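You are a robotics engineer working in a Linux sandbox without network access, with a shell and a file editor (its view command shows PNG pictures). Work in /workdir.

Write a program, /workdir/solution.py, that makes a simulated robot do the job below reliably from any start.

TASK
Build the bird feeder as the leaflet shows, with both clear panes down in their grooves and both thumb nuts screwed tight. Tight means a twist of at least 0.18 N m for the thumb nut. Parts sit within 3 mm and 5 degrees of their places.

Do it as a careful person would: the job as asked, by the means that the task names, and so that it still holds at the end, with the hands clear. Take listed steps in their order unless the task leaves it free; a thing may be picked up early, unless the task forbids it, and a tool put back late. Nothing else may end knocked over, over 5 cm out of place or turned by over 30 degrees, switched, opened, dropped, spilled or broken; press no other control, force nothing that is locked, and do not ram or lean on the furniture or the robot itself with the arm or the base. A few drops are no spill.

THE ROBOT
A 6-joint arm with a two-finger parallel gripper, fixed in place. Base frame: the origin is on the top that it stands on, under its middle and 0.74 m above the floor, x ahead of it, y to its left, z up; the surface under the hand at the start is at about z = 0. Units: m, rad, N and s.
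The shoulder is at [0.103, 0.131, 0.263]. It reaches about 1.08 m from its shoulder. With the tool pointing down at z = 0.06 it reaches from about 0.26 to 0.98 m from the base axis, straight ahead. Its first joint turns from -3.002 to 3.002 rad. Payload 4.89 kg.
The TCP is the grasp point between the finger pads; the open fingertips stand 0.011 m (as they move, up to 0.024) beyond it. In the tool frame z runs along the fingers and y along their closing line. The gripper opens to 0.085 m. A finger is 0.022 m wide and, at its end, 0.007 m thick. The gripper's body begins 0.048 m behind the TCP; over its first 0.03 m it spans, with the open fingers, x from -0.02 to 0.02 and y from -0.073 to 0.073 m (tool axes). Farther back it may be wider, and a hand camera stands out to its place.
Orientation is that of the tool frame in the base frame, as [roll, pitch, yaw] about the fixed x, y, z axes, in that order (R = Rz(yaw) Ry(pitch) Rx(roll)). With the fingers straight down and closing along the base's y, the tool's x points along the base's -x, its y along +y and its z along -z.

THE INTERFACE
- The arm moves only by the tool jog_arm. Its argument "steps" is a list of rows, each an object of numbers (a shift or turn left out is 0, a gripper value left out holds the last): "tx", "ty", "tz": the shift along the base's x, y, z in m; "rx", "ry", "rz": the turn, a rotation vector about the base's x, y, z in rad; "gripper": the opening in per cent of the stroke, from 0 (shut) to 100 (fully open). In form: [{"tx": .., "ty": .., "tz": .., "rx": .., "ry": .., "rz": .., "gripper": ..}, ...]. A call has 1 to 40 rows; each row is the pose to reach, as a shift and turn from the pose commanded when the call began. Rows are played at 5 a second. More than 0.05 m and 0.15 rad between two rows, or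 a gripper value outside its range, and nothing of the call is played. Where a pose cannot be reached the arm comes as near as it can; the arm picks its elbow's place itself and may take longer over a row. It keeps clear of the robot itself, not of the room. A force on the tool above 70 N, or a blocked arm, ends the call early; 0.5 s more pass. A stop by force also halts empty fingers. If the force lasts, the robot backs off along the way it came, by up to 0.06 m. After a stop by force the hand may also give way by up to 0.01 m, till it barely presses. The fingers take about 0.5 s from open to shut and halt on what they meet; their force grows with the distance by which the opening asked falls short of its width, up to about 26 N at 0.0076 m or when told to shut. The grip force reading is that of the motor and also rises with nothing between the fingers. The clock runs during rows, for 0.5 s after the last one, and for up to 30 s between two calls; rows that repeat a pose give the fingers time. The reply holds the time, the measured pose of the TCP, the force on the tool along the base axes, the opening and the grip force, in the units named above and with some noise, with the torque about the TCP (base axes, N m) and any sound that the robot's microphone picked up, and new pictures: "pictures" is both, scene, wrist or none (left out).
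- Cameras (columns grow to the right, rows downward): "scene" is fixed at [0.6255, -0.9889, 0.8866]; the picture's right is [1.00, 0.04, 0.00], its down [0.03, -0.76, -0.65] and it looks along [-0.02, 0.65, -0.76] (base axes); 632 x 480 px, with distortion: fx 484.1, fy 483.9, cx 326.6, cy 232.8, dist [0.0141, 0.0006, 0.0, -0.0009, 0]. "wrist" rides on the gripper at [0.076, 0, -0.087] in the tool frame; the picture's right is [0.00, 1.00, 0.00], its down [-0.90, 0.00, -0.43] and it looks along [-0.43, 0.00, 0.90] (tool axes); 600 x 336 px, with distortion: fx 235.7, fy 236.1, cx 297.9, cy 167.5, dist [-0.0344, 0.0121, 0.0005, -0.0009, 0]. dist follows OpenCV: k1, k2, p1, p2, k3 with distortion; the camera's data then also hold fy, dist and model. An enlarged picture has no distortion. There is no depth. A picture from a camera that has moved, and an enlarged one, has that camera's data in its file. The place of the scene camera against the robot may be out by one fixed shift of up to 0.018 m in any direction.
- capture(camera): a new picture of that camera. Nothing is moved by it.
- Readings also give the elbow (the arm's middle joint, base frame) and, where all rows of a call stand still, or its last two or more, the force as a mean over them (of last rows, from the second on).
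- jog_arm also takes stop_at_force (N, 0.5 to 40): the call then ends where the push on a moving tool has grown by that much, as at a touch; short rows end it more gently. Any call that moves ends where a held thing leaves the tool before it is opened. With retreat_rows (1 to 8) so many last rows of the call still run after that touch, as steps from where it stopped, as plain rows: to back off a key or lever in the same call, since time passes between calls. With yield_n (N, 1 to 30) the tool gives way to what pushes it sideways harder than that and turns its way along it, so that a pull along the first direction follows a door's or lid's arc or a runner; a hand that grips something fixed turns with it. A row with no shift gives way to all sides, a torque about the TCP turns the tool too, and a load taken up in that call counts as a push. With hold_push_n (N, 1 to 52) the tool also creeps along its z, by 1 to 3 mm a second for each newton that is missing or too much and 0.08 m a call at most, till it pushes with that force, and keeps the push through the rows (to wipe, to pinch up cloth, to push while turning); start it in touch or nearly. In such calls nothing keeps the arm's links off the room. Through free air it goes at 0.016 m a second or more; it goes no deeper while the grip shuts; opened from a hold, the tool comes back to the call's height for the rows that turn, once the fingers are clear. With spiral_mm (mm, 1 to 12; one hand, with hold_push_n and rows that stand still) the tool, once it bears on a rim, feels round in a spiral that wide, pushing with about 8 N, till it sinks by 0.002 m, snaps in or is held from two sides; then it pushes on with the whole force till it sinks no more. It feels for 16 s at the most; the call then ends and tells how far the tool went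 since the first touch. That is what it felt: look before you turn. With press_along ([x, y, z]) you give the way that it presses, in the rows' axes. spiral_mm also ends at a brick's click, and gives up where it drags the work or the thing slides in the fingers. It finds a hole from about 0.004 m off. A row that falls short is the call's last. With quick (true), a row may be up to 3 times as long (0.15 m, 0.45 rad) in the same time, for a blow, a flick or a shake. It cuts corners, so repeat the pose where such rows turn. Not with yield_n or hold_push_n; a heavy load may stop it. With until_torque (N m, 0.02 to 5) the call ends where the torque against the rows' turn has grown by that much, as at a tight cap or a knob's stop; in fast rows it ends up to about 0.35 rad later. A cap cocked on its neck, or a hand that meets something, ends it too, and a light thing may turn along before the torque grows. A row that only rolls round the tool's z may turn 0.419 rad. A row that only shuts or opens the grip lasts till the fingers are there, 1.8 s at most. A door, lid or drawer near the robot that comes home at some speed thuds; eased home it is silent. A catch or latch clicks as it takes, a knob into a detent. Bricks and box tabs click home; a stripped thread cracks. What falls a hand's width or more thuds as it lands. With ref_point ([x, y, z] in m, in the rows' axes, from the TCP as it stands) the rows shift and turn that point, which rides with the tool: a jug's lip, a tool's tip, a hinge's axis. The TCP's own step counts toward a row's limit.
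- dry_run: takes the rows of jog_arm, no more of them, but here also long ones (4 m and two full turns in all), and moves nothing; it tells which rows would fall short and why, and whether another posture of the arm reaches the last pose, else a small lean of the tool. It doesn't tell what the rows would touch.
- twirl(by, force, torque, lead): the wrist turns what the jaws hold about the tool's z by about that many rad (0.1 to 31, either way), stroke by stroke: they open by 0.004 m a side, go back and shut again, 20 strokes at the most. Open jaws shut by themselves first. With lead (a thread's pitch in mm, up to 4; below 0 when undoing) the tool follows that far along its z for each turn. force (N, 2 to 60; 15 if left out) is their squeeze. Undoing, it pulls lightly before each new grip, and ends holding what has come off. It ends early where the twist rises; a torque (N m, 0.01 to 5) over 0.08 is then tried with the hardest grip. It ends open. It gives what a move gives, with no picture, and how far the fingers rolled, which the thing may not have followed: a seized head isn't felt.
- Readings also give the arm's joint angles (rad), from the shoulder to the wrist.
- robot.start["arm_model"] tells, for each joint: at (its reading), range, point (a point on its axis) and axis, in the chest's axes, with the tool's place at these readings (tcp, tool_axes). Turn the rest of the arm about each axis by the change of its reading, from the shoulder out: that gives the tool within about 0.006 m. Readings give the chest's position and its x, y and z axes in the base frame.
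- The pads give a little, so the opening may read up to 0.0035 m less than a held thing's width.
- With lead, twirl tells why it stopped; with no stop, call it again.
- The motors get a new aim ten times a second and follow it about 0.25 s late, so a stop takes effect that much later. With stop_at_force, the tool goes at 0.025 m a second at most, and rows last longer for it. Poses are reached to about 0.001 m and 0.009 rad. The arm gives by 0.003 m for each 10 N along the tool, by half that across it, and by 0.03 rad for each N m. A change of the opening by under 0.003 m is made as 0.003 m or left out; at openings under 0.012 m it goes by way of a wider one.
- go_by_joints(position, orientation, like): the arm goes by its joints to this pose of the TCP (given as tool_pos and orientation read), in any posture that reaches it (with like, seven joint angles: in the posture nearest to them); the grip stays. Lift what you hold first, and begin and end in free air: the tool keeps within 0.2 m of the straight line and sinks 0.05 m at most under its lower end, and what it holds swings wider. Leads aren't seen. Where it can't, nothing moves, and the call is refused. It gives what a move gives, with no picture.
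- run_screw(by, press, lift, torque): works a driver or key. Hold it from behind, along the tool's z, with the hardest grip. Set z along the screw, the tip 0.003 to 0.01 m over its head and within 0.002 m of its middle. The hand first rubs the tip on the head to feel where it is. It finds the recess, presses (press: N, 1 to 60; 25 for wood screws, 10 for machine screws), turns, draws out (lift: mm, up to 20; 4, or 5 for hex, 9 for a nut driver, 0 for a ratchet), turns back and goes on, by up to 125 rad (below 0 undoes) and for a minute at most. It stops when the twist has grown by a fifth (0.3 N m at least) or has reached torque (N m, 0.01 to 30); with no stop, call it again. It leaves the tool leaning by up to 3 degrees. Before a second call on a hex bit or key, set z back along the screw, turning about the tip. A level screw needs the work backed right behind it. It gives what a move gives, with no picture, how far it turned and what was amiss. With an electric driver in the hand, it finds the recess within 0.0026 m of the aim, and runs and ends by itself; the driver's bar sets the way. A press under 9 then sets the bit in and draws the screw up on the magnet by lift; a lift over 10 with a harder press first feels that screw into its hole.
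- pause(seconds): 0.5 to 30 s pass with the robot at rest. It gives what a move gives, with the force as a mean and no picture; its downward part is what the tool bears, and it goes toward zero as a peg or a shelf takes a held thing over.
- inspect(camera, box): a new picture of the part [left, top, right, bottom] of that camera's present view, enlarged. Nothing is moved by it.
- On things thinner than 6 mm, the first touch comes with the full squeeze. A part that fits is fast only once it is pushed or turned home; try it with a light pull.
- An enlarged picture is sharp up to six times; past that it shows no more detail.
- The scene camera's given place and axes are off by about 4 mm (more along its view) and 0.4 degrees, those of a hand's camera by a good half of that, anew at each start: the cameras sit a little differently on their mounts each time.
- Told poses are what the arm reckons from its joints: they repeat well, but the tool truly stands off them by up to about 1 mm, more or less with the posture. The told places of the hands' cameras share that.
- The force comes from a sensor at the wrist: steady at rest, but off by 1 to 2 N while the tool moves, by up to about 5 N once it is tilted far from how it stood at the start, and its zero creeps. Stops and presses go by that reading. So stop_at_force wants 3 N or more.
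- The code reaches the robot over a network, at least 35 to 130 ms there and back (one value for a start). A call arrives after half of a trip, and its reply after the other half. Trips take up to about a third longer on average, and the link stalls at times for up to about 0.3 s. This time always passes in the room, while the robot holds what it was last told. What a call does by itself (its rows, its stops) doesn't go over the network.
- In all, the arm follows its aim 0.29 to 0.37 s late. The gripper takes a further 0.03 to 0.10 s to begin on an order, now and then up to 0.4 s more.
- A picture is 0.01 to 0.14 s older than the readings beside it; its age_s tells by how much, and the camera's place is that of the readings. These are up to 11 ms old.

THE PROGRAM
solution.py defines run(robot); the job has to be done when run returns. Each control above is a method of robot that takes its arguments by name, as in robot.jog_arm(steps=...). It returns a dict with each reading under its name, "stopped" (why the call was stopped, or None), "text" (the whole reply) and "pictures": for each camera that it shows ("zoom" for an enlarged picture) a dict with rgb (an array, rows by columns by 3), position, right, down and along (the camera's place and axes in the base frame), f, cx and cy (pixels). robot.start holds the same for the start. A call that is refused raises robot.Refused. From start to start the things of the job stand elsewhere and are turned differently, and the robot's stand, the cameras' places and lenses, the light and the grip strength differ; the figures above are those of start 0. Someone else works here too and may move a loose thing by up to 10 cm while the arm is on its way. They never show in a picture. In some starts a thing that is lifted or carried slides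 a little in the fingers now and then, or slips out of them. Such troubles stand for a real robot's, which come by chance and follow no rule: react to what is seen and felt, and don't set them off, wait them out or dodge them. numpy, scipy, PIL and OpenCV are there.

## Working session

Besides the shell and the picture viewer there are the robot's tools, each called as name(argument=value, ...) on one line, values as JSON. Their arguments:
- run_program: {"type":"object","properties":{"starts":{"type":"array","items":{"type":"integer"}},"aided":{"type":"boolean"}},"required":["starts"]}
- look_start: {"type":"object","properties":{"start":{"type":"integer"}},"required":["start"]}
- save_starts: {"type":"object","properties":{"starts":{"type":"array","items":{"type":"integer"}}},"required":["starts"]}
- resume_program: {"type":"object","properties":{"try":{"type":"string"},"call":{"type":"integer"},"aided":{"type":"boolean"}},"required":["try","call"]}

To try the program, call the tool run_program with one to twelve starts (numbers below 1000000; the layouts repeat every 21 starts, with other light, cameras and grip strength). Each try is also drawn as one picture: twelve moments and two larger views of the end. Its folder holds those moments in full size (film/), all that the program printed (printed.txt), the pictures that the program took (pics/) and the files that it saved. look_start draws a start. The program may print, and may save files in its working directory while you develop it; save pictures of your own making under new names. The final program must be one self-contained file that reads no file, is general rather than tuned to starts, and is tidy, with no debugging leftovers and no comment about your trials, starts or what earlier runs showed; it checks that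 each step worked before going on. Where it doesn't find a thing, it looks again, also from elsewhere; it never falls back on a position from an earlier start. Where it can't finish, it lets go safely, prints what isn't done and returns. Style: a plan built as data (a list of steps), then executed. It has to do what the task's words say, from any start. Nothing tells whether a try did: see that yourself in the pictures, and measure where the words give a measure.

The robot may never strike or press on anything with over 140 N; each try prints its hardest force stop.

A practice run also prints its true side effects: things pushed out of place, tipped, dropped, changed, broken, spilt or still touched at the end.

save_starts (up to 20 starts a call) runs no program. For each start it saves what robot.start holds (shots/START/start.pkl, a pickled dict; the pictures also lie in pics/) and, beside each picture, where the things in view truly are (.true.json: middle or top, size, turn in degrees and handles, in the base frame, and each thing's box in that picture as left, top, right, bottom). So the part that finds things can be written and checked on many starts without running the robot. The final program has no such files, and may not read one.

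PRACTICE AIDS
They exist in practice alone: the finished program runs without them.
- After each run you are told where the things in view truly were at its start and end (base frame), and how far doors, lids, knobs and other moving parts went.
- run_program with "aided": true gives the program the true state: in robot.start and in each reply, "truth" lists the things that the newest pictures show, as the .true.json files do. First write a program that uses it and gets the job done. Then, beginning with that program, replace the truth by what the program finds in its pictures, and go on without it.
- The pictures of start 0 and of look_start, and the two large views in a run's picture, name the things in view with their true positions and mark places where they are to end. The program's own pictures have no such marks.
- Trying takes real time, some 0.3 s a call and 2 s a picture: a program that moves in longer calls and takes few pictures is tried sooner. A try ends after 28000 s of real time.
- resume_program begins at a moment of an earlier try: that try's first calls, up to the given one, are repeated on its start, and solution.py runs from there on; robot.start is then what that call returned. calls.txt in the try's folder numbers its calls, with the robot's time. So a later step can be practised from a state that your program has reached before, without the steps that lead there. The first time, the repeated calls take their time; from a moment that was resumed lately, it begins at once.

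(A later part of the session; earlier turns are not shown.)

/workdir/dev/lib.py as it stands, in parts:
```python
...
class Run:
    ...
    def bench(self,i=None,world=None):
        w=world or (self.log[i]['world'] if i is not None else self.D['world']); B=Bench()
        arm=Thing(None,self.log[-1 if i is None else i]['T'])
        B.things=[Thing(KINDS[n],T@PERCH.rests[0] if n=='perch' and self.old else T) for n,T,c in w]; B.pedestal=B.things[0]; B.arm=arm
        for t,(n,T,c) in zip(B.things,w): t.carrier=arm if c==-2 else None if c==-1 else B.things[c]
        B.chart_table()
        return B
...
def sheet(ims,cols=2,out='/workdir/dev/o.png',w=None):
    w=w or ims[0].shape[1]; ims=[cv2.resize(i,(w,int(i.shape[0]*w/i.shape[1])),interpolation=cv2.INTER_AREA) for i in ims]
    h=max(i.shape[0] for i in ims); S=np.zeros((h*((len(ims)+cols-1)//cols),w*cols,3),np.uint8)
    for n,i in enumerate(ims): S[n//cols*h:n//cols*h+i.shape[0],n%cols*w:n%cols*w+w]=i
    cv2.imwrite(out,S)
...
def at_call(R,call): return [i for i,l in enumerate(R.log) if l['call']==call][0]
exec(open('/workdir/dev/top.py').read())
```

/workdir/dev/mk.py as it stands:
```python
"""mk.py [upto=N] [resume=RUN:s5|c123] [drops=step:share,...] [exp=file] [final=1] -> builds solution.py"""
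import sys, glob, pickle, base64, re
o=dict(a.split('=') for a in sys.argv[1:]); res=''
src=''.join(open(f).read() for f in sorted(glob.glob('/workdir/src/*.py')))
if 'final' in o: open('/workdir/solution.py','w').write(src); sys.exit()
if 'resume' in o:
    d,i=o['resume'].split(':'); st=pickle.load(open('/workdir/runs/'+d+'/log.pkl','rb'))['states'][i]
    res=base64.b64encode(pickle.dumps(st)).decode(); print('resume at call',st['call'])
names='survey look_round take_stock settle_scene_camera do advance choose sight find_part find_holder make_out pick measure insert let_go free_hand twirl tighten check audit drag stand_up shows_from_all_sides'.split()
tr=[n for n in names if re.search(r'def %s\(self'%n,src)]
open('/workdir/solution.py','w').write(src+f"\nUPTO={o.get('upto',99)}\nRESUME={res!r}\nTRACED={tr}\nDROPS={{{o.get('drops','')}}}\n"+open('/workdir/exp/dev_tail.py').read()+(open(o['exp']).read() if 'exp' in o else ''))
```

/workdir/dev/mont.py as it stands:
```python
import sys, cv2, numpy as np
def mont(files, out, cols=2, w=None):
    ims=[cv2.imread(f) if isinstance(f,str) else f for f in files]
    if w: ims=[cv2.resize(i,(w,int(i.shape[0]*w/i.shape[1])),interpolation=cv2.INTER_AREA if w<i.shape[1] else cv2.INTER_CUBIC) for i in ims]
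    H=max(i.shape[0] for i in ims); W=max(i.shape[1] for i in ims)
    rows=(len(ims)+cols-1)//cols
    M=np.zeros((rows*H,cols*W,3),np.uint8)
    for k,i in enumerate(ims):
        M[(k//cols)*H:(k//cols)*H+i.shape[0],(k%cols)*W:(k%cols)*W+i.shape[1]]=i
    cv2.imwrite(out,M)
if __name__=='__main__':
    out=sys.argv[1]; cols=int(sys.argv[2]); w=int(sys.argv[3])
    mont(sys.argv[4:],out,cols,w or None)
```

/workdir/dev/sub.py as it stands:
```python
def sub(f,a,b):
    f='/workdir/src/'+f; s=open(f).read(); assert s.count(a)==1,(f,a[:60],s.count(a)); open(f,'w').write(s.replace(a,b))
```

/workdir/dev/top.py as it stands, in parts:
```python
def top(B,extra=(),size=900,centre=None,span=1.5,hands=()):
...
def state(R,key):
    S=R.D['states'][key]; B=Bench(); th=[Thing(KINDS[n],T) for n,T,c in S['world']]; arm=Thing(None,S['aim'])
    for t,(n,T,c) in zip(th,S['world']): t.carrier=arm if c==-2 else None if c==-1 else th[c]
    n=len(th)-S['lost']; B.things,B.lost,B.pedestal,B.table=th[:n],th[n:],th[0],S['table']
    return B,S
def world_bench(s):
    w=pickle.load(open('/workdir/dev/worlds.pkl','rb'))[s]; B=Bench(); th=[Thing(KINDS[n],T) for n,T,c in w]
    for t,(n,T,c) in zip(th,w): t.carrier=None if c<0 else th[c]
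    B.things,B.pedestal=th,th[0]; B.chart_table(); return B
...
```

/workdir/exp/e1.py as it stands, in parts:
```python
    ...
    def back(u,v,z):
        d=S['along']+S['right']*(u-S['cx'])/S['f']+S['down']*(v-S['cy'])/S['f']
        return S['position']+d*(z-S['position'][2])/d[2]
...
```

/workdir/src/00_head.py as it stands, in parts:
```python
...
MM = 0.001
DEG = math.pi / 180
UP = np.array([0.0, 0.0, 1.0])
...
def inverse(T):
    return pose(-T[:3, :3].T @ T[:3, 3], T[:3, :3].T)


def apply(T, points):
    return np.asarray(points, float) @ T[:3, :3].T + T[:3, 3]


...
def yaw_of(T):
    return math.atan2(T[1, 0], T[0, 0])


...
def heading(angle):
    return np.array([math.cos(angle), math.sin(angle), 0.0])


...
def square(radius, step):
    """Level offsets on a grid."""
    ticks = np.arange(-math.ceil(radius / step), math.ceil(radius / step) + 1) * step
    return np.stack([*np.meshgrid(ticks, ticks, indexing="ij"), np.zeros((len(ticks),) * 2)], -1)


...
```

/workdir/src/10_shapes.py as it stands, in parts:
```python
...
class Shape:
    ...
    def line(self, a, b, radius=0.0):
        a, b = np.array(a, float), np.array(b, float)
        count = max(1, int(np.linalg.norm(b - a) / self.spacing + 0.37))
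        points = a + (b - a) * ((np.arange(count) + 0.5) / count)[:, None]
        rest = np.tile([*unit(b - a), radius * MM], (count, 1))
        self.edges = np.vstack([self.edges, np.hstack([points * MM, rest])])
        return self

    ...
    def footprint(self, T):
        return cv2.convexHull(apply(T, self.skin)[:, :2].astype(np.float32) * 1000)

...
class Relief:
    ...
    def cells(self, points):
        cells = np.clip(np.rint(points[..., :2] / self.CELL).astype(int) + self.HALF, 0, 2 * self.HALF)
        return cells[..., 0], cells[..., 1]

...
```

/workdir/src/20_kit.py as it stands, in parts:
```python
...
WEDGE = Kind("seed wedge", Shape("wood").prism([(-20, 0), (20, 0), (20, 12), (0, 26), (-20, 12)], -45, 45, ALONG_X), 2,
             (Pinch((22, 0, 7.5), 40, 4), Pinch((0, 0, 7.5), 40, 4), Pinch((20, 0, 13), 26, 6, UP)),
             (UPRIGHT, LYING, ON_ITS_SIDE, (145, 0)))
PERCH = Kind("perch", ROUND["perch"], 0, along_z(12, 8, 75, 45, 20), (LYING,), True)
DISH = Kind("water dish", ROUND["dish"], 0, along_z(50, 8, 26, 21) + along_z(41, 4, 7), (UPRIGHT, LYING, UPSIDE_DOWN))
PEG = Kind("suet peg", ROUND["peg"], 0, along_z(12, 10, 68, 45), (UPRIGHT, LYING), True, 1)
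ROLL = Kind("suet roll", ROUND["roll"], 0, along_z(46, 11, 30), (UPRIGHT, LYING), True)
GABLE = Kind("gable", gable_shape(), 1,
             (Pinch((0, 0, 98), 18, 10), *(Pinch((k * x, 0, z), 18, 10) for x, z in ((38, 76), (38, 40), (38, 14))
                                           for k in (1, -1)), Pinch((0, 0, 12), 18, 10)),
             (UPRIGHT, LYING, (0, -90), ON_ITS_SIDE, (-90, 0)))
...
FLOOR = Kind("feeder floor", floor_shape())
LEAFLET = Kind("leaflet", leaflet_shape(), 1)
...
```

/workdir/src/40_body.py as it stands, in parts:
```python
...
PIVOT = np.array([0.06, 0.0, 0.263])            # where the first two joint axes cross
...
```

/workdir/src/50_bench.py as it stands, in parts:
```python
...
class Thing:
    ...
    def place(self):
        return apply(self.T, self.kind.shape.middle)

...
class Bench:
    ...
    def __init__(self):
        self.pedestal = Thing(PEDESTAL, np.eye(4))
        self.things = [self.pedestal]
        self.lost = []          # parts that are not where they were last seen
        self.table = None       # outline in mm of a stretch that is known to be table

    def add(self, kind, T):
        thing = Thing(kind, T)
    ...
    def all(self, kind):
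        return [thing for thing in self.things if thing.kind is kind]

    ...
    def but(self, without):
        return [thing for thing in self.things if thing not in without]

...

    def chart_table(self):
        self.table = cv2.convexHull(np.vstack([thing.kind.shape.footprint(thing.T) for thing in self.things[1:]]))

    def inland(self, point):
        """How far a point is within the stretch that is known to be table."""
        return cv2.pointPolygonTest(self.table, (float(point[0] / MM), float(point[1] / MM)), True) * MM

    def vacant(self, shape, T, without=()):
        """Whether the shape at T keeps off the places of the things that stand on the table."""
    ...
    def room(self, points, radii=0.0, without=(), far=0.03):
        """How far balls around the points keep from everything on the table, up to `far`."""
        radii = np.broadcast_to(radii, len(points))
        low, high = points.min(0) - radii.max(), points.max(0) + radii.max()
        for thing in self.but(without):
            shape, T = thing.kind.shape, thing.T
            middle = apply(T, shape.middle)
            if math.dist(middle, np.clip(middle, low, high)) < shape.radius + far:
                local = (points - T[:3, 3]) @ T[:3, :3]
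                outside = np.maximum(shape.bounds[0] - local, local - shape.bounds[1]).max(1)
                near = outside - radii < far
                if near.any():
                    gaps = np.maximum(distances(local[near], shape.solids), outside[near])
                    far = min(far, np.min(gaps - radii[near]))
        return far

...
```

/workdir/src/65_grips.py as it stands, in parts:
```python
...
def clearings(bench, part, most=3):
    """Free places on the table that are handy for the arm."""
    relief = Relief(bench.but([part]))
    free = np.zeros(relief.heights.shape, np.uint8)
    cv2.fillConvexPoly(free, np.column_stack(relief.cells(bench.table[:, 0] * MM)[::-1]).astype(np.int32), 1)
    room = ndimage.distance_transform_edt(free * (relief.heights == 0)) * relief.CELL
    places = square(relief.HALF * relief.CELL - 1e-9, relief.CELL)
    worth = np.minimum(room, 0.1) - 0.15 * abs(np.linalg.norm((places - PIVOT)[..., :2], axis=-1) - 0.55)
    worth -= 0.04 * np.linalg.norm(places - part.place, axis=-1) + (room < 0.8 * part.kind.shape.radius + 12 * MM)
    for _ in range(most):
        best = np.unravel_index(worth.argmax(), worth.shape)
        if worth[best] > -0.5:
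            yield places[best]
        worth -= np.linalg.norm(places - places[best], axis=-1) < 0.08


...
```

```bash
cd /workdir; cat dev/top.py; cat exp/dev_tail.py; cat exp/x_flat.py; cat > dev/t21.py <<'E'
exec(open('/workdir/dev/lib.py').read())
for s in range(20):
    try: B=world_bench(s)
    except Exception as e: print(s,'-',e); continue
    if not B.all(LEAFLET): print(s,'no leaflet'); continue
    L=inverse(B.all(LEAFLET)[0].T)
    P=np.vstack([apply(L,t.skin) for t in B.things[1:] if t.kind is not LEAFLET])
    print(s,'pivot',apply(L,PIVOT)[:2],'floor',apply(L,B.all(FLOOR)[0].place)[:2],'parts x %.2f %.2f y %.2f %.2f'%(P[:,0].min(),P[:,0].max(),P[:,1].min(),P[:,1].max()),'base yaw %.0f'%(yaw_of(L)/DEG))
E
python3 dev/t21.py
```

```text
def top(B,extra=(),size=900,centre=None,span=1.5,hands=()):
    c=np.array(centre if centre is not None else B.all(FLOOR)[0].place[:2]); im=np.full((size,size,3),255,np.uint8)
    px=lambda P:np.rint(np.column_stack([(P[:,0]-c[0])/span+.5,.5-(P[:,1]-c[1])/span])*size).astype(np.int32)
    if B.table is not None: cv2.polylines(im,[px(B.table[:,0]/1000)],True,(200,200,200))
    for t in list(B.things)+list(extra):
        cv2.polylines(im,[cv2.convexHull(px(t.skin))],True,(0,0,255) if t in extra else (0,0,0)); cv2.putText(im,t.kind.name[-6:],tuple(map(int,px(t.place[None])[0])),0,.35,(255,0,0))
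    for T in hands: cv2.polylines(im,[cv2.convexHull(px(apply(T,hand_shape(50).skin)))],True,(0,160,0))
    cv2.circle(im,tuple(map(int,px(PIVOT[None])[0])),4,(0,0,255),-1)
    return im
def state(R,key):
    S=R.D['states'][key]; B=Bench(); th=[Thing(KINDS[n],T) for n,T,c in S['world']]; arm=Thing(None,S['aim'])
    for t,(n,T,c) in zip(th,S['world']): t.carrier=arm if c==-2 else None if c==-1 else th[c]
    n=len(th)-S['lost']; B.things,B.lost,B.pedestal,B.table=th[:n],th[n:],th[0],S['table']
    return B,S
def world_bench(s):
    w=pickle.load(open('/workdir/dev/worlds.pkl','rb'))[s]; B=Bench(); th=[Thing(KINDS[n],T) for n,T,c in w]
    for t,(n,T,c) in zip(th,w): t.carrier=None if c<0 else th[c]
    B.things,B.pedestal=th,th[0]; B.chart_table(); return B
def scatter(B,thing,rng,clear=10*MM):
    things,shape=B.group(thing); T0=thing.T
    for _ in range(200):
        T=shifted(T0,heading(rng.uniform(0,7))*rng.uniform(.05,.1))@flat(yaw=rng.uniform(-.2,.2))
        if B.room(apply(T,shape.skin),0.0,things)>clear and B.inland(T[:3,3])>-.04 and B.vacant(shape,T,things): thing.put(T); return True
    return False


# ======================================================================== development only
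import pickle, time, sys, traceback, base64
np.set_printoptions(precision=1, suppress=True, linewidth=200)
LOG, TRACE, CALLS, STATES = [], open('trace.txt', 'w'), [0], {}
KINDS = {k.name: k for k in list(globals().values()) if isinstance(k, Kind)}
def say(*a):
    print(*a, file=TRACE); TRACE.flush()
def brief(T):
    return '%s %s' % (T[:3, 3] * 1000, np.round(rotvec(T[:3, :3]) / DEG, 2).tolist())
SKIP = ('time', 'tool_pos', 'orientation', 'contact_force', 'wrist_torque', 'finger_gap', 'gripper_force', 'joint angles', 'elbow', 'chest position', 'chest axes', 'mean force')
class Rec:
    def __init__(self, robot): self.robot, self.start, self.b, self.tag, self.Refused, self.cpu, self.t = robot, robot.start, None, '', robot.Refused, time.process_time(), 0
    def __getattr__(self, name):
        def call(**kw):
            CALLS[0] += 1
            if time.process_time() - self.cpu > 8: say('   (cpu %.0f s)' % (time.process_time() - self.cpu))
            r = getattr(self.robot, name)(**kw)
            for c, p in (r.get('pictures') or {}).items():
                p = dict(p); rgb = p.pop('rgb'); p['png'] = cv2.imencode('.webp', np.ascontiguousarray(rgb), [cv2.IMWRITE_WEBP_QUALITY, 97])[1]
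                LOG.append(dict(tag=self.tag, call=CALLS[0], cam=kw.get('camera'), zoom=c == 'zoom', pic=p, T=self.b.arm.T, gap=self.b.arm.gap, truth=r.get('truth'), world=world(self.b), lost=[(t.kind.name, t.T) for t in self.b.bench.lost], twist=self.b.arm.mounts['wrist'].twist))
                say('   #%d pic %d %s %s' % (CALLS[0], len(LOG) - 1, kw.get('camera'), 'zoom' * (c == 'zoom')))
            if name == 'dry_run' and r.get('would fall short'): say('   #%d dry %s' % (CALLS[0], r['text'].replace('\n', ' ')[:200]))
            if 'tool_pos' in r and name != 'dry_run':
                opts = {k: v for k, v in kw.items() if k != 'steps'}; self.t = r['time']
                last = kw['steps'][-1] if 'steps' in kw else {}
                text = [x for x in r['text'].split('\n') if x.split(':')[0] not in SKIP and not x.startswith('joints allow')]
                text = ' | '.join(text).replace(": the force on the tool changed by as much as was asked; the commanded pose now lies on the row's line, as far along as the tool got", ' (touch)')
                say('   #%d %s n=%d %s d=%s t=%.0f at %s F=%s tq=%s gap=%.1f g=%.0f %s%s' % (CALLS[0], name, len(kw.get('steps', [])), ','.join('%s=%s' % (k[:6], v) for k, v in opts.items() if k != 'press_along'), np.array([last.get(k, 0) for k in ('tx', 'ty', 'tz')]) * 1000, r['time'], np.array(r['tool_pos']) * 1000, np.array(r['contact_force']), np.round(r['wrist_torque'], 2).tolist(), r['finger_gap'] * 1000, r['gripper_force'], 'STOP ' if r['stopped'] else '', text[:500]))
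            self.cpu = time.process_time()
            return r
        return call
def world(b, th=None):
    th = th or b.bench.things
    return [(t.kind.name, t.local.copy(), -2 if t.carrier is b.arm else th.index(t.carrier) if t.carrier else -1) for t in th]
def keep(b, key):
    th, a = b.bench.things + b.bench.lost, b.arm
    last = dict(tool_pos=a.T[:3, 3], orientation=Rotation.from_matrix(a.T[:3, :3]).as_euler('xyz'), finger_gap=a.gap, stopped=None, contact_force=a.force)
    STATES[key] = dict(call=CALLS[0], world=world(b, th), lost=len(b.bench.lost), aim=a.aim, last=last, pics=PICS, mounts={k: (m.told, m.twist.copy()) for k, m in a.mounts.items()}, table=b.bench.table, hold=b.hold,
                       done={PLAN.index(s): th.index(p) for s, p in b.done.items() if p in th}, tight=[th.index(p) for p in b.tight if p in th])
def restore(b, state):
    th = [Thing(KINDS[n], T) for n, T, c in state['world']]
    for t, (n, T, c) in zip(th, state['world']):
        t.carrier = b.arm if c == -2 else None if c == -1 else th[c]
    n = len(th) - state['lost']
    b.bench.things, b.bench.lost, b.bench.pedestal, b.bench.table, b.hold = th[:n], th[n:], th[0], state['table'], state['hold']
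    b.done, b.tight = {PLAN[s]: th[p] for s, p in state['done'].items()}, {th[p] for p in state['tight']}
    for k, (told, twist) in state['mounts'].items():
        b.arm.mounts[k].told, b.arm.mounts[k].twist = told, twist
    b.arm.overview.told = b.arm.mounts['scene'].told
    b.arm.aim, b.arm.moves = state['aim'], 8
def traced(cls, name):
    f = getattr(cls, name)
    def g(self, *a, **k):
        if name == 'do': say('STEP', PLAN.index(a[0]), a[0].kind.name, 'call', CALLS[0], 't=%.0f' % self.arm.robot.t); keep(self, 's%d' % PLAN.index(a[0]))
        if name == 'advance': keep(self, 'c%d' % CALLS[0])
        say(' > %s %s' % (name, ' '.join(getattr(getattr(x, 'kind', x), 'name', '') for x in a)), 'c%d' % CALLS[0] if name == 'advance' else '')
        old, self.arm.robot.tag = self.arm.robot.tag, name
        try:
            r = f(self, *a, **k)
        except Trouble as e:
            if not getattr(e, 'said', 0): say(' ! %s: %s' % (name, e)); e.said = 1
            raise
        finally:
            self.arm.robot.tag = old
        if name == 'check': p = a[0]; say(' < check', 'LOST' * (p not in self.bench.things), brief(inverse(p.kind.nearest(self.floor.T @ a[1].seat, p.T)) @ p.T))
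        if name == 'choose' and r: t = r[0]; say(' < choose cost %.1f pinch %s lean %.0f open %.0f berth %s' % (t.cost, t.grip.pinch.point, 180 - tilt_of(t.take(a[0])) / DEG, t.pick.opening * 1000, t.berth.carrier.kind.name if t.berth.carrier else 'table'))
        if name == 'sight' and r: say(' < sight gone', r.kind.name)
        if name in ('find_part', 'find_holder'): say(' < found', brief(a[0].T), a[0].carrier.kind.name if a[0].carrier else '')
        if name == 'make_out': say(' < make_out m=%.2f c=%.2f n=%d %s' % (r.match, r.colour, r.count, brief(r.T)))
        return r
    setattr(cls, name, g)
for _n in TRACED:
    traced(Builder, _n)
_fit = fit
def fit(shape, T, *a, **k):
    r = _fit(shape, T, *a, **k)
    who = sys._getframe(1); who = who.f_back.f_code.co_name if who.f_code.co_name.startswith('<') else who.f_code.co_name
    if who not in ('match_near', 'fit', 'make_out'):
        say('   fit[%s] %s m=%.2f n=%d moved %s' % (who, next((k.name for k in KINDS.values() if k.shape is shape), 'group'), r.match, r.count, brief(inverse(T) @ r.T)))
    return r
_sure = sure
def sure(f):
    if sys._getframe(1).f_code.co_name != 'take_stock': say('   sure? %.2f+%.2f at %s' % (f.match, f.colour, f.T[:3, 3] * 1000))
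    return _sure(f)
if DROPS:
    _travel = Builder.travel
    def travel(self, goal, opening=None, path=None):
        step = next((i for i, s in enumerate(PLAN) if s not in self.done), None)
        if self.held and step in DROPS:
            share = DROPS.pop(step); path = path or self.route(goal)
            self.go(*path[1:max(2, int(len(path) * share))], step=17 * MM); say(' * dev drop'); self.arm.grip(self.hold + 0.03); self.mind_grip()
        _travel(self, goal, opening, path)
    Builder.travel = travel
def run(robot):
    global PICS
    rec = Rec(robot)
    if RESUME:
        state = pickle.loads(base64.b64decode(RESUME)); CALLS[0] = state['call']
        pics = {c: dict(p, rgb=np.zeros(p['shape'], np.uint8)) for c, p in state['pics'].items()}
        rec.start = dict(rec.start if 'tool_pos' in rec.start else state['last'], pictures=pics)
    PICS = {c: dict({k: v for k, v in p.items() if k != 'rgb'}, shape=p['rgb'].shape) for c, p in rec.start['pictures'].items()}
    rec.b = b = Builder(rec)
    try:
        if RESUME: restore(b, state); b.survey = lambda: None
        if 'experiment' in globals(): experiment(b)
        else:
            try: b.build(PLAN[:UPTO])
            except Trouble as e:
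                print('Stopped:', e); say('STOPPED', e); rec.tag = 'end'; b.arm.look(); b.arm.look('scene')
            keep(b, 'end'); b.withdraw()
        print('left', [i for i, s in enumerate(PLAN[:UPTO]) if s not in b.done], 't=%.0f' % rec.t); say('END')
    except Exception as e:
        traceback.print_exc(file=TRACE); print('FAILED', repr(e))
    finally:
        TRACE.flush()
        pickle.dump(dict(log=LOG, states=STATES, world=world(b), mounts={k: (m.told, m.twist) for k, m in b.arm.mounts.items()}), open('log.pkl', 'wb'))
def lay(b,part,step,rng,place):
    """dev: lays a gable or pane flat"""
    arm=b.arm
    for _ in range(3):
        t,path=b.choose(part,step)
        if b.approach(part,path,t.pick.opening): break
    b.pick(part,t); best=None
    for _ in range(200):
        yaw=rng.uniform(0,6.3); T=flat(*place,yaw)@pose((0,.05,.006),rot((28*DEG,0,0))); H=T@inverse(part.local)
        if b.bench.hand_room(H,STROKE,(part,))>.01 and b.bench.room(apply(T,part.kind.shape.skin),0.0,(part,))>.01:
            old=part.local; part.put(flat(*place,yaw)@part.kind.rests[3 if part.kind is GABLE else 2]); ok=part.kind is PANE or next(tilts(b.bench,part),None); part.local,part.carrier=old,arm
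            if ok and b.route(shifted(H,UP*.01)): break
    b.travel(shifted(H,UP*.01)); arm.move(shifted(H,-UP*.005),step=2*MM,stop_at_force=4)
    b.bench.lose(part); arm.grip(STROKE); arm.move(shifted(arm.aim,-arm.aim[:3,2]*.08)); say('LAID',part.kind.name)
def lifttest(b,part):
    arm=b.arm; b.find_part(part)
    for (over,take,*arc,away),up in islice(tilts(b.bench,part),1):
        before=part.T; b.approach(part,b.route(over,STROKE),STROKE); take=part.T@inverse(before)@take; b.bench.lose(part)
        arm.move(take,step=4*MM,stop_at_force=6); arm.look(); arm.grip(0.0); arm.robot.tag='lift'; arm.look(); arm.look_closer(part.skin)
        arm.move(shifted(arm.aim,UP*.012),step=3*MM); arm.look(); arm.look_closer(part.skin)
        arm.move(shifted(arm.aim,UP*.03),step=10*MM); arm.move(shifted(arm.aim,np.array([.03,0,0])),arm.aim,step=17*MM); arm.look(); arm.look_closer(part.skin)
        arm.move(shifted(take,UP*.002),step=4*MM,stop_at_force=5); arm.grip(STROKE); arm.move(over)
def experiment(b):
    rng=np.random.default_rng(int(b.arm.overview.rgb.sum())); b.survey(); keep(b,'surveyed'); F=b.floor.T
    place=apply(F,(-.39,.27,0)); b.bench.table=cv2.convexHull(np.vstack([b.bench.table,(apply(F,[(-.55,.36,0),(-.55,0,0)])[:,None,:2]*1000).astype(np.float32)]))
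    for k in (9,10,11):
        try:
            part=b.fetch(PLAN[k])
            if k!=10: lay(b,part,PLAN[k],rng,place)
            if k==9: lifttest(b,part)
            b.do(PLAN[k])
        except Trouble as e: print('Stopped',k,e); say('STOPPED',e)
    keep(b,'end'); b.withdraw()
0 - 0
1 pivot [-0.56 -0.27] floor [-0.02 -0.14] parts x -0.37 0.44 y -0.44 -0.03 base yaw 41
2 pivot [-0.55 -0.34] floor [-0.   -0.22] parts x -0.38 0.50 y -0.50 -0.04 base yaw 44
3 pivot [-0.57 -0.26] floor [-0.   -0.17] parts x -0.41 0.48 y -0.47 -0.03 base yaw 38
4 pivot [-0.56 -0.31] floor [-0.03 -0.19] parts x -0.39 0.49 y -0.44 -0.06 base yaw 45
5 pivot [-0.53 -0.43] floor [-0.02 -0.18] parts x -0.36 0.48 y -0.46 -0.04 base yaw -43
6 pivot [-0.43 -0.35] floor [ 0.08 -0.18] parts x -0.24 0.63 y -0.50 0.01 base yaw 52
7 pivot [-0.59 -0.19] floor [-0.03 -0.14] parts x -0.40 0.46 y -0.43 0.05 base yaw 40
8 pivot [-0.39 -0.34] floor [ 0.14 -0.16] parts x -0.23 0.63 y -0.45 -0.03 base yaw 53
9 pivot [-0.42 -0.42] floor [ 0.13 -0.17] parts x -0.30 0.61 y -0.47 0.16 base yaw 57
10 pivot [-0.53 -0.26] floor [ 0.03 -0.18] parts x -0.38 0.48 y -0.48 -0.01 base yaw 37
11 pivot [-0.51 -0.41] floor [ 0.01 -0.16] parts x -0.33 0.52 y -0.47 -0.04 base yaw 52
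12 pivot [-0.57 -0.16] floor [-0.01 -0.17] parts x -0.49 0.46 y -0.46 -0.03 base yaw -1
13 pivot [-0.56 -0.34] floor [-0.05 -0.16] parts x -0.43 0.51 y -0.44 0.02 base yaw 47
14 pivot [-0.55 -0.24] floor [-0.02 -0.21] parts x -0.38 0.48 y -0.47 -0.03 base yaw 46
15 pivot [-0.57 -0.32] floor [-0.04 -0.21] parts x -0.37 0.48 y -0.46 -0.03 base yaw 44
16 pivot [-0.57 -0.27] floor [ 0.02 -0.17] parts x -0.42 0.49 y -0.42 -0.02 base yaw 43
17 pivot [-0.57 -0.39] floor [-0.04 -0.15] parts x -0.43 0.44 y -0.43 -0.03 base yaw -46
18 - 18
19 pivot [-0.52 -0.31] floor [ 0.04 -0.14] parts x -0.30 0.55 y -0.47 -0.01 base yaw 49
```

```bash
cd /workdir; python3 - <<'E'
exec(open('/workdir/dev/sub.py').read())
sub('50_bench.py','''        self.table = None       # outline in mm of a stretch that is known to be table
''','''        self.table = None       # outline in mm of a stretch that is known to be table
        self.walls = []         # level normal and offset of each plane behind which a wall may be
''')
sub('50_bench.py','''    def chart_table(self):
        self.table = cv2.convexHull(np.vstack([thing.kind.shape.footprint(thing.T) for thing in self.things[1:]]))
''','''    def chart_table(self):
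        """The table reaches at least as far as what stands on it. A wall runs about along the leaflet's back."""
        self.table = cv2.convexHull(np.vstack([thing.kind.shape.footprint(thing.T) for thing in self.things[1:]]))
        for leaflet, turn in product(self.all(LEAFLET), (82, 98)):
            normal = heading(yaw_of(leaflet.T) + turn * DEG)
            kit = max(np.max(thing.skin @ normal) for thing in self.but([leaflet]))
            self.walls.append((normal, max(apply(leaflet.T, (0, 0.2, 0)) @ normal, kit + 0.06)))
''')
sub('50_bench.py','''        """How far balls around the points keep from everything on the table, up to `far`."""
        radii = np.broadcast_to(radii, len(points))
''','''        """How far balls around the points keep from the walls and from everything on the table, up to `far`."""
        radii = np.broadcast_to(radii, len(points))
        far = min([far] + [offset - np.max(points @ normal + radii) for normal, offset in self.walls])
''')
E
sed -i 's/B.things,B.lost,B.pedestal,B.table=th\[:n\],th\[n:\],th\[0\],S\[.table.\]/B.things,B.lost,B.pedestal=th[:n],th[n:],th[0]; B.chart_table(); B.table=S["table"]/' dev/top.py
python3 - <<'E'
p='/workdir/exp/dev_tail.py'; s=open(p).read()
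s=s.replace("    b.done, b.tight = {","    b.bench.chart_table(); b.bench.table = state['table']\n    b.done, b.tight = {")
open(p,'w').write(s)
E
cat > dev/t22.py <<'E'
exec(open('/workdir/dev/lib.py').read())
ims=[]
for s in (1,5,9,12,7,16):
    B=world_bench(s); g=B.all(GABLE)[0]; im=top(B,size=500,span=1.7)
    c=B.all(FLOOR)[0].place[:2]; px=lambda P:tuple(map(int,np.rint(np.array([(P[0]-c[0])/1.7+.5,.5-(P[1]-c[1])/1.7])*500)))
    for n,d in B.walls:
        t=np.cross(UP,n); cv2.line(im,px(n*d-2*t),px(n*d+2*t),(0,150,255))
    for p in clearings(B,g): cv2.circle(im,px(p),int(.06/1.7*500),(0,160,0))
    cv2.putText(im,str(s),(5,20),0,.6,(0,0,0)); ims.append(im)
sheet(ims,3)
E
python3 dev/t22.py
```

```text
(no output)
```

View /workdir/dev/o.png

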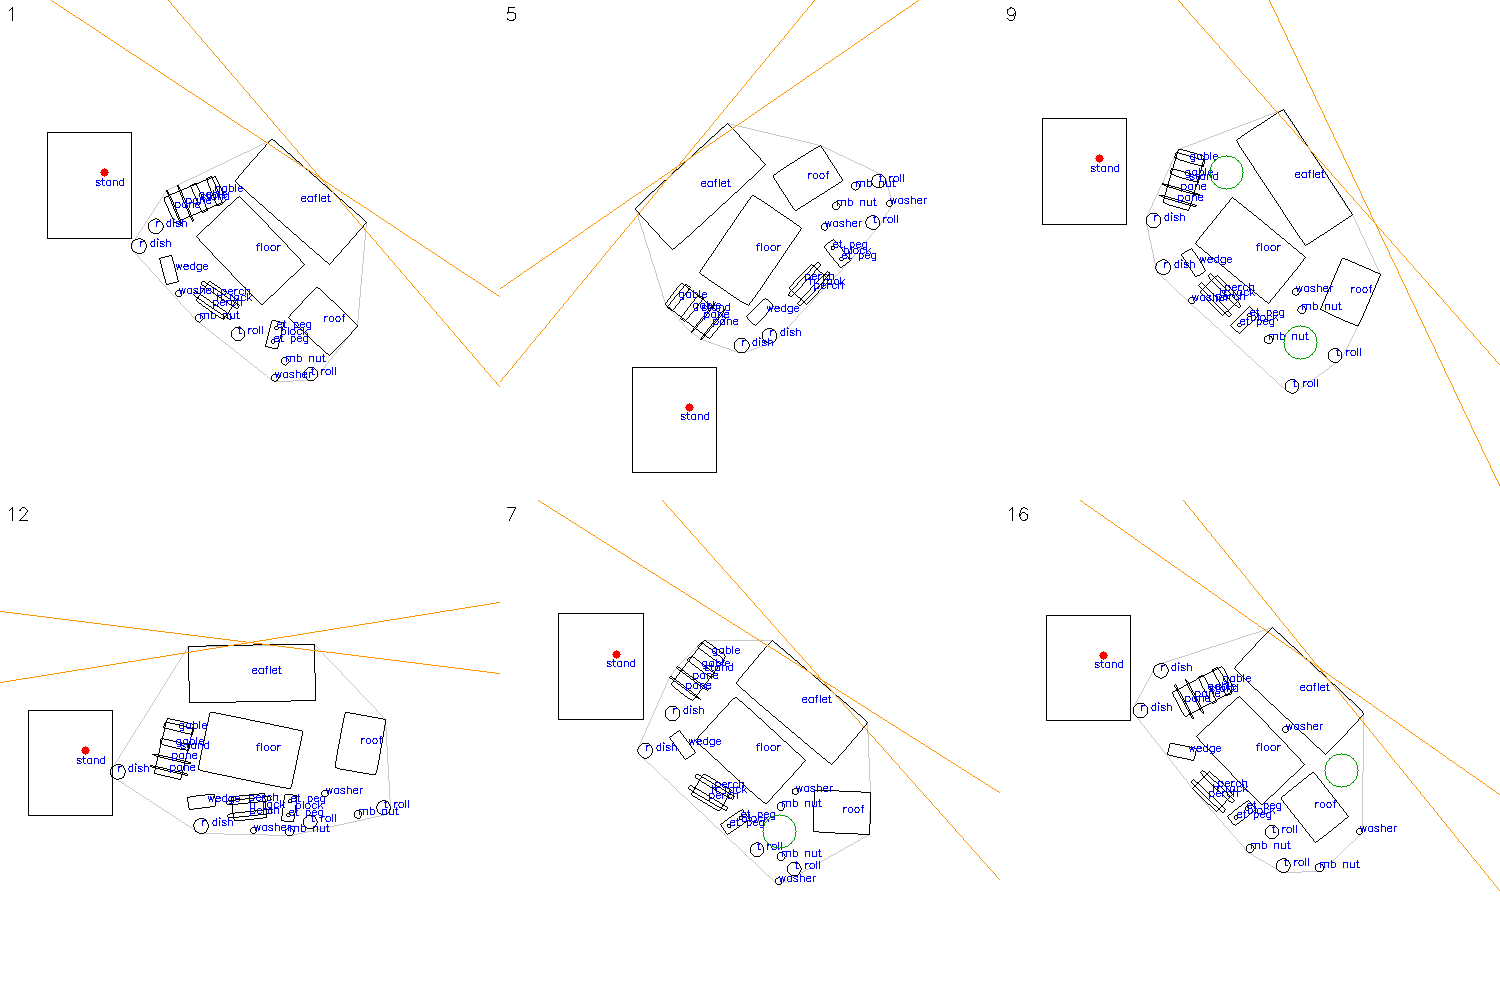

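```bash
cd /workdir; python3 - <<'E'
exec(open('/workdir/dev/sub.py').read())
sub('50_bench.py','''        self.table = None       # outline in mm of a stretch that is known to be table
        self.walls = []         # level normal and offset of each plane behind which a wall may be
''','''        self.table = None       # outward normal and offset of each side of the stretch that is known to be table
        self.walls = []         # those of its sides along which a wall may stand
''')
sub('50_bench.py','''        """The table reaches at least as far as what stands on it. A wall runs about along the leaflet's back."""
        self.table = cv2.convexHull(np.vstack([thing.kind.shape.footprint(thing.T) for thing in self.things[1:]]))
        for leaflet, turn in product(self.all(LEAFLET), (82, 98)):
            normal = heading(yaw_of(leaflet.T) + turn * DEG)
            kit = max(np.max(thing.skin @ normal) for thing in self.but([leaflet]))
            self.walls.append((normal, max(apply(leaflet.T, (0, 0.2, 0)) @ normal, kit + 0.06)))

    def inland(self, point):
        """How far a point is within the stretch that is known to be table."""
        return cv2.pointPolygonTest(self.table, (float(point[0] / MM), float(point[1] / MM)), True) * MM
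''','''        """The table is a rectangle under all things. The leaflet stands about square to it, its back to the wall."""
        yaws = [yaw_of(leaflet.T) + (side + doubt) * DEG
                for leaflet in self.all(LEAFLET) for side in (90, 180, 270, 0) for doubt in (-9, 0, 9)]
        normals = np.array([heading(yaw) for yaw in yaws or np.arange(36) * 10 * DEG])
        points = np.vstack([thing.skin for thing in self.things[1:]])
        self.table = np.column_stack([normals, np.max(points @ normals.T, 0)])
        self.walls = self.table[:3] + [0, 0, 0, 20 * MM] if yaws else []

    def inland(self, points):
        """How far the points are within the stretch that is known to be table."""
        return np.min(self.table[:, 3] - points @ self.table[:, :3].T, -1)
''')
sub('50_bench.py','''[offset - np.max(points @ normal + radii) for normal, offset in self.walls]''','''[wall[3] - np.max(points @ wall[:3] + radii) for wall in self.walls]''')
sub('65_grips.py','''    free = np.zeros(relief.heights.shape, np.uint8)
    cv2.fillConvexPoly(free, np.column_stack(relief.cells(bench.table[:, 0] * MM)[::-1]).astype(np.int32), 1)
    room = ndimage.distance_transform_edt(free * (relief.heights == 0)) * relief.CELL
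    places = square(relief.HALF * relief.CELL - 1e-9, relief.CELL)
''','''    places = square(relief.HALF * relief.CELL - 1e-9, relief.CELL)
    room = np.minimum(ndimage.distance_transform_edt(relief.heights == 0) * relief.CELL, bench.inland(places) + 15 * MM)
''')
E
python3 - <<'E'
p='/workdir/exp/dev_tail.py'; s=open(p).read()
s=s.replace("    b.bench.chart_table(); b.bench.table = state['table']\n","    b.bench.chart_table()\n    if 'walls' in state: b.bench.table, b.bench.walls = state['table'], state['walls']\n")
s=s.replace("b.bench.pedestal, b.bench.table, b.hold = th[:n], th[n:], th[0], state['table'], state['hold']","b.bench.pedestal, b.hold = th[:n], th[n:], th[0], state['hold']")
s=s.replace("table=b.bench.table, hold","table=b.bench.table, walls=b.bench.walls, hold")
open(p,'w').write(s)
p='/workdir/dev/top.py'; s=open(p).read()
s=s.replace("    if B.table is not None: cv2.polylines(im,[px(B.table[:,0]/1000)],True,(200,200,200))\n","    if B.table is not None:\n        G=square(1.3,.01).reshape(-1,3); cv2.polylines(im,[cv2.convexHull(px(G[B.inland(G)>0]))],True,(200,200,200))\n")
s=s.replace('B.chart_table(); B.table=S["table"]',"B.chart_table()\n    if 'walls' in S: B.table,B.walls=S['table'],S['walls']")
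open(p,'w').write(s)
p='/workdir/dev/t22.py'; s=open(p).read()
s=s.replace("for n,d in B.walls:","for *n,d in B.walls:\n        n=np.array(n)").replace("g=B.all(GABLE)[0];","g=B.all(GABLE)[0]; B.things=[t for t in B.things if t.kind not in (WEDGE,DISH,ROLL,PEG,PERCH)];")
open(p,'w').write(s)
E
python3 dev/t22.py
```

```text
(no output)
```

View /workdir/dev/o.png

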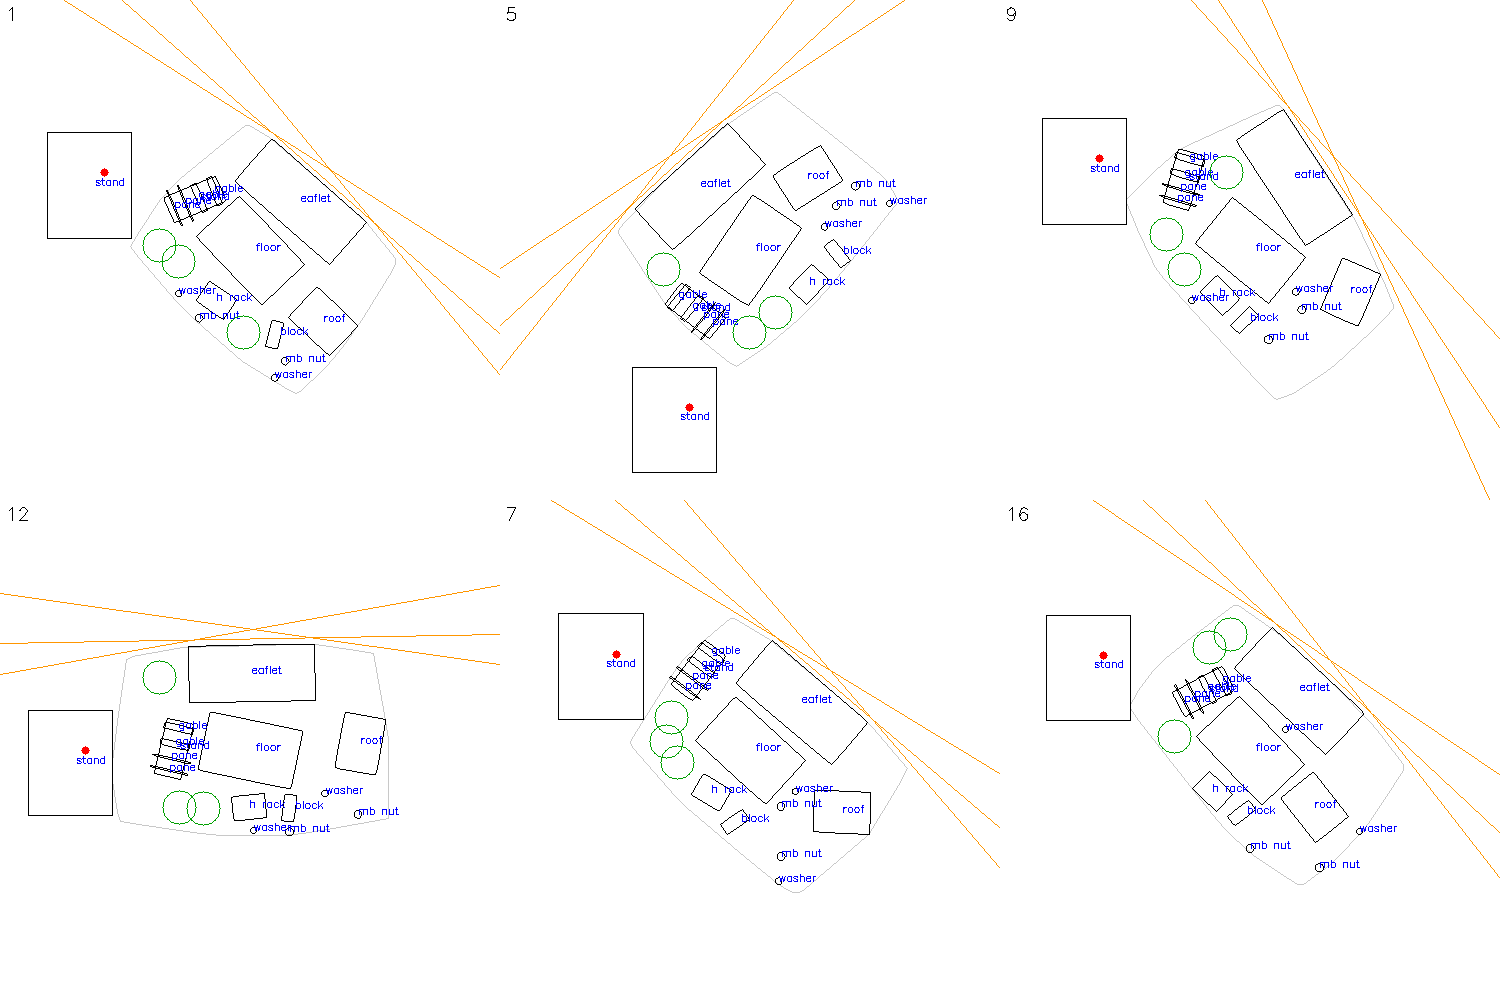

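```bash
cd /workdir; grep -n "STEP 1[45]" -A14 runs/019_start16/trace.txt | cut -c1-170 | grep -v "fit\[" | head -50; cat dev/sum.py; cat dev/st.sh
```

```text
1245:STEP 14 washer call 643 t=910
1246- > do washer 
1247- > advance washer washer c643
1248- > choose washer washer 
1249- < choose cost 0.2 pinch (0, 0, 6.5) lean 0 open 38 berth feeder floor
1250-   #646 jog_arm n=14  d=[ 124.8   77.2 -144.1] t=916 at [ 678.  -251.2   48.3] F=[ 0.1  0.8 -0.7] tq=[-0.12, 0.02, 0.02] gap=37.4 g=0 
1251- > sight washer 
1252-   #647 pic 294 wrist 
1253-   #648 pic 295 wrist zoom
1255-   sure? 0.97+0.81 at [ 677.4 -251.8    0.2]
1256-   #649 pic 296 scene 
1257- > pick washer  
1258-   #650 jog_arm n=2  d=[-0.6 -0.2  0.3] t=918 at [ 676.9 -252.    48.7] F=[ 0.5  0.9 -1.1] tq=[-0.13, 0.08, 0.01] gap=37.4 g=0 
1259-   #651 jog_arm n=7 stop_a=6 d=[  0.    0.  -22.5] t=920 at [ 677.2 -251.7   26. ] F=[ 0.2  0.3 -0.1] tq=[-0.05, 0.02, 0.03] gap=37.4 g=0 
--
1287:STEP 15 washer call 664 t=937
1288- > do washer 
1289- > advance washer washer c664
1290- > choose washer washer 
1291- < choose cost 8.7 pinch (0, 0, 6.5) lean 45 open 38 berth feeder floor
1292-   #667 jog_arm n=17  d=[ 316.6 -217.5 -153.6] t=943 at [ 919.4 -595.6   48.9] F=[-0.6 -1.3 -0.1] tq=[0.09, -0.07, 0.15] gap=37.4 g=0 
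1293- > sight washer 
1294-   #668 pic 303 wrist 
1295-   #669 pic 304 wrist zoom
1297-   sure? 0.98+0.94 at [ 929.1 -597.2    1. ]
1298-   #670 pic 305 scene 
1299- > pick washer  
1300-   #671 jog_arm n=2  d=[-0.5  1.4  1. ] t=945 at [ 918.3 -593.9   50. ] F=[-1.2 -1.4  0.2] tq=[0.11, -0.09, 0.16] gap=37.4 g=0 
1301-   #672 jog_arm n=7 stop_a=6 d=[  0.    0.  -23.2] t=947 at [ 918.5 -594.    26.9] F=[ 0.  -1.5 -0.1] tq=[0.12, 0.01, 0.13] gap=37.4 g=0 
"""sum.py RUN... one line per odd step"""
import sys,re
ALL='-a' in sys.argv
for run in [a for a in sys.argv[1:] if a!='-a']:
    text=open(f'/workdir/runs/{run}/trace.txt').read(); print('==',run,'cpu',re.findall(r'\(cpu (\d+)',text)); steps=text.split('STEP ')[1:]
    for s in steps:
        head=s.split('\n')[0]
        fits=re.findall(r'fit\[(\w+)\] (.*?) m=(\S+) n=(\d+)',s)
        inh=[max(float(m) for m in re.findall(r'fit\[measure\] .*? m=(\S+)',x) or [0]) for x in s.split('> measure')[1:]]
        fl=[float(m) for w,k,m,n in fits if w=='refit']; ov=[float(m) for w,k,m,n in fits if w=='overlook']; ck=[float(m) for w,k,m,n in fits if w=='judge']; si=[float(m) for w,k,m,n in fits if w=='sight']
        chk=re.findall(r'< check (.*)',s); feels=s.count('hold_p='); tr=re.findall(r' ! (.{0,70})',s); ch=re.findall(r'< choose cost (\S+)',s)
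        off=max([abs(float(x)) for c in chk for x in re.findall(r'\[(.*?)\]',c)[0].split()] or [9])
        odd='> drag' in s or '> stand_up' in s or tr or feels or len(inh)!=1 or inh[0]<.7 or min(fl or [0])<.7 or max(ck or [0])<.7 or off>1.5 or 'gone' in s or min(si or [0])<.6
        if odd or ALL: print(' ',head,'|c',*ch,'|si',*si,'|hand',*inh,'|fl %.2f ov %.2f'%(min(fl or [0]),min(ov or [0])),'|feel',feels,'|ck %.2f off %.1f'%(max(ck or [0]),off),*re.findall(r'sight gone .*|> drag|> stand_up|> shows',s)[:6],*tr[:4])
#!/bin/bash
# st.sh run step [width]: one step's compact trace
awk -v s="$2" '/^STEP/{p=($2==s)} p' runs/$1/trace.txt | grep -v ' pic ' | grep -vE '^ > (do|measure|insert|let_go|check|sight|choose|pick)' | sed -E 's/ +/ /g; s/\[ /[/g; s/jog_arm //; s/ F=\[[^]]*\] tq=\[[^]]*\]( gap=[0-9.]+ g=0 )/\1/; s/ t=[0-9]+//; s/ tq=\[[^]]*\]//; s/stopped in row/row/; s/; the commanded pose is now the measured one//' | awk '/fit\[(measure|judge)\]/{n++; if(n>1)next} !/fit\[(measure|judge)\]/{n=0} 1' | grep -v 'fit\[overlook' | cut -c1-${3:-220}
```

```bash
cd /workdir; python3 dev/mk.py
```

```text
(no output)
```

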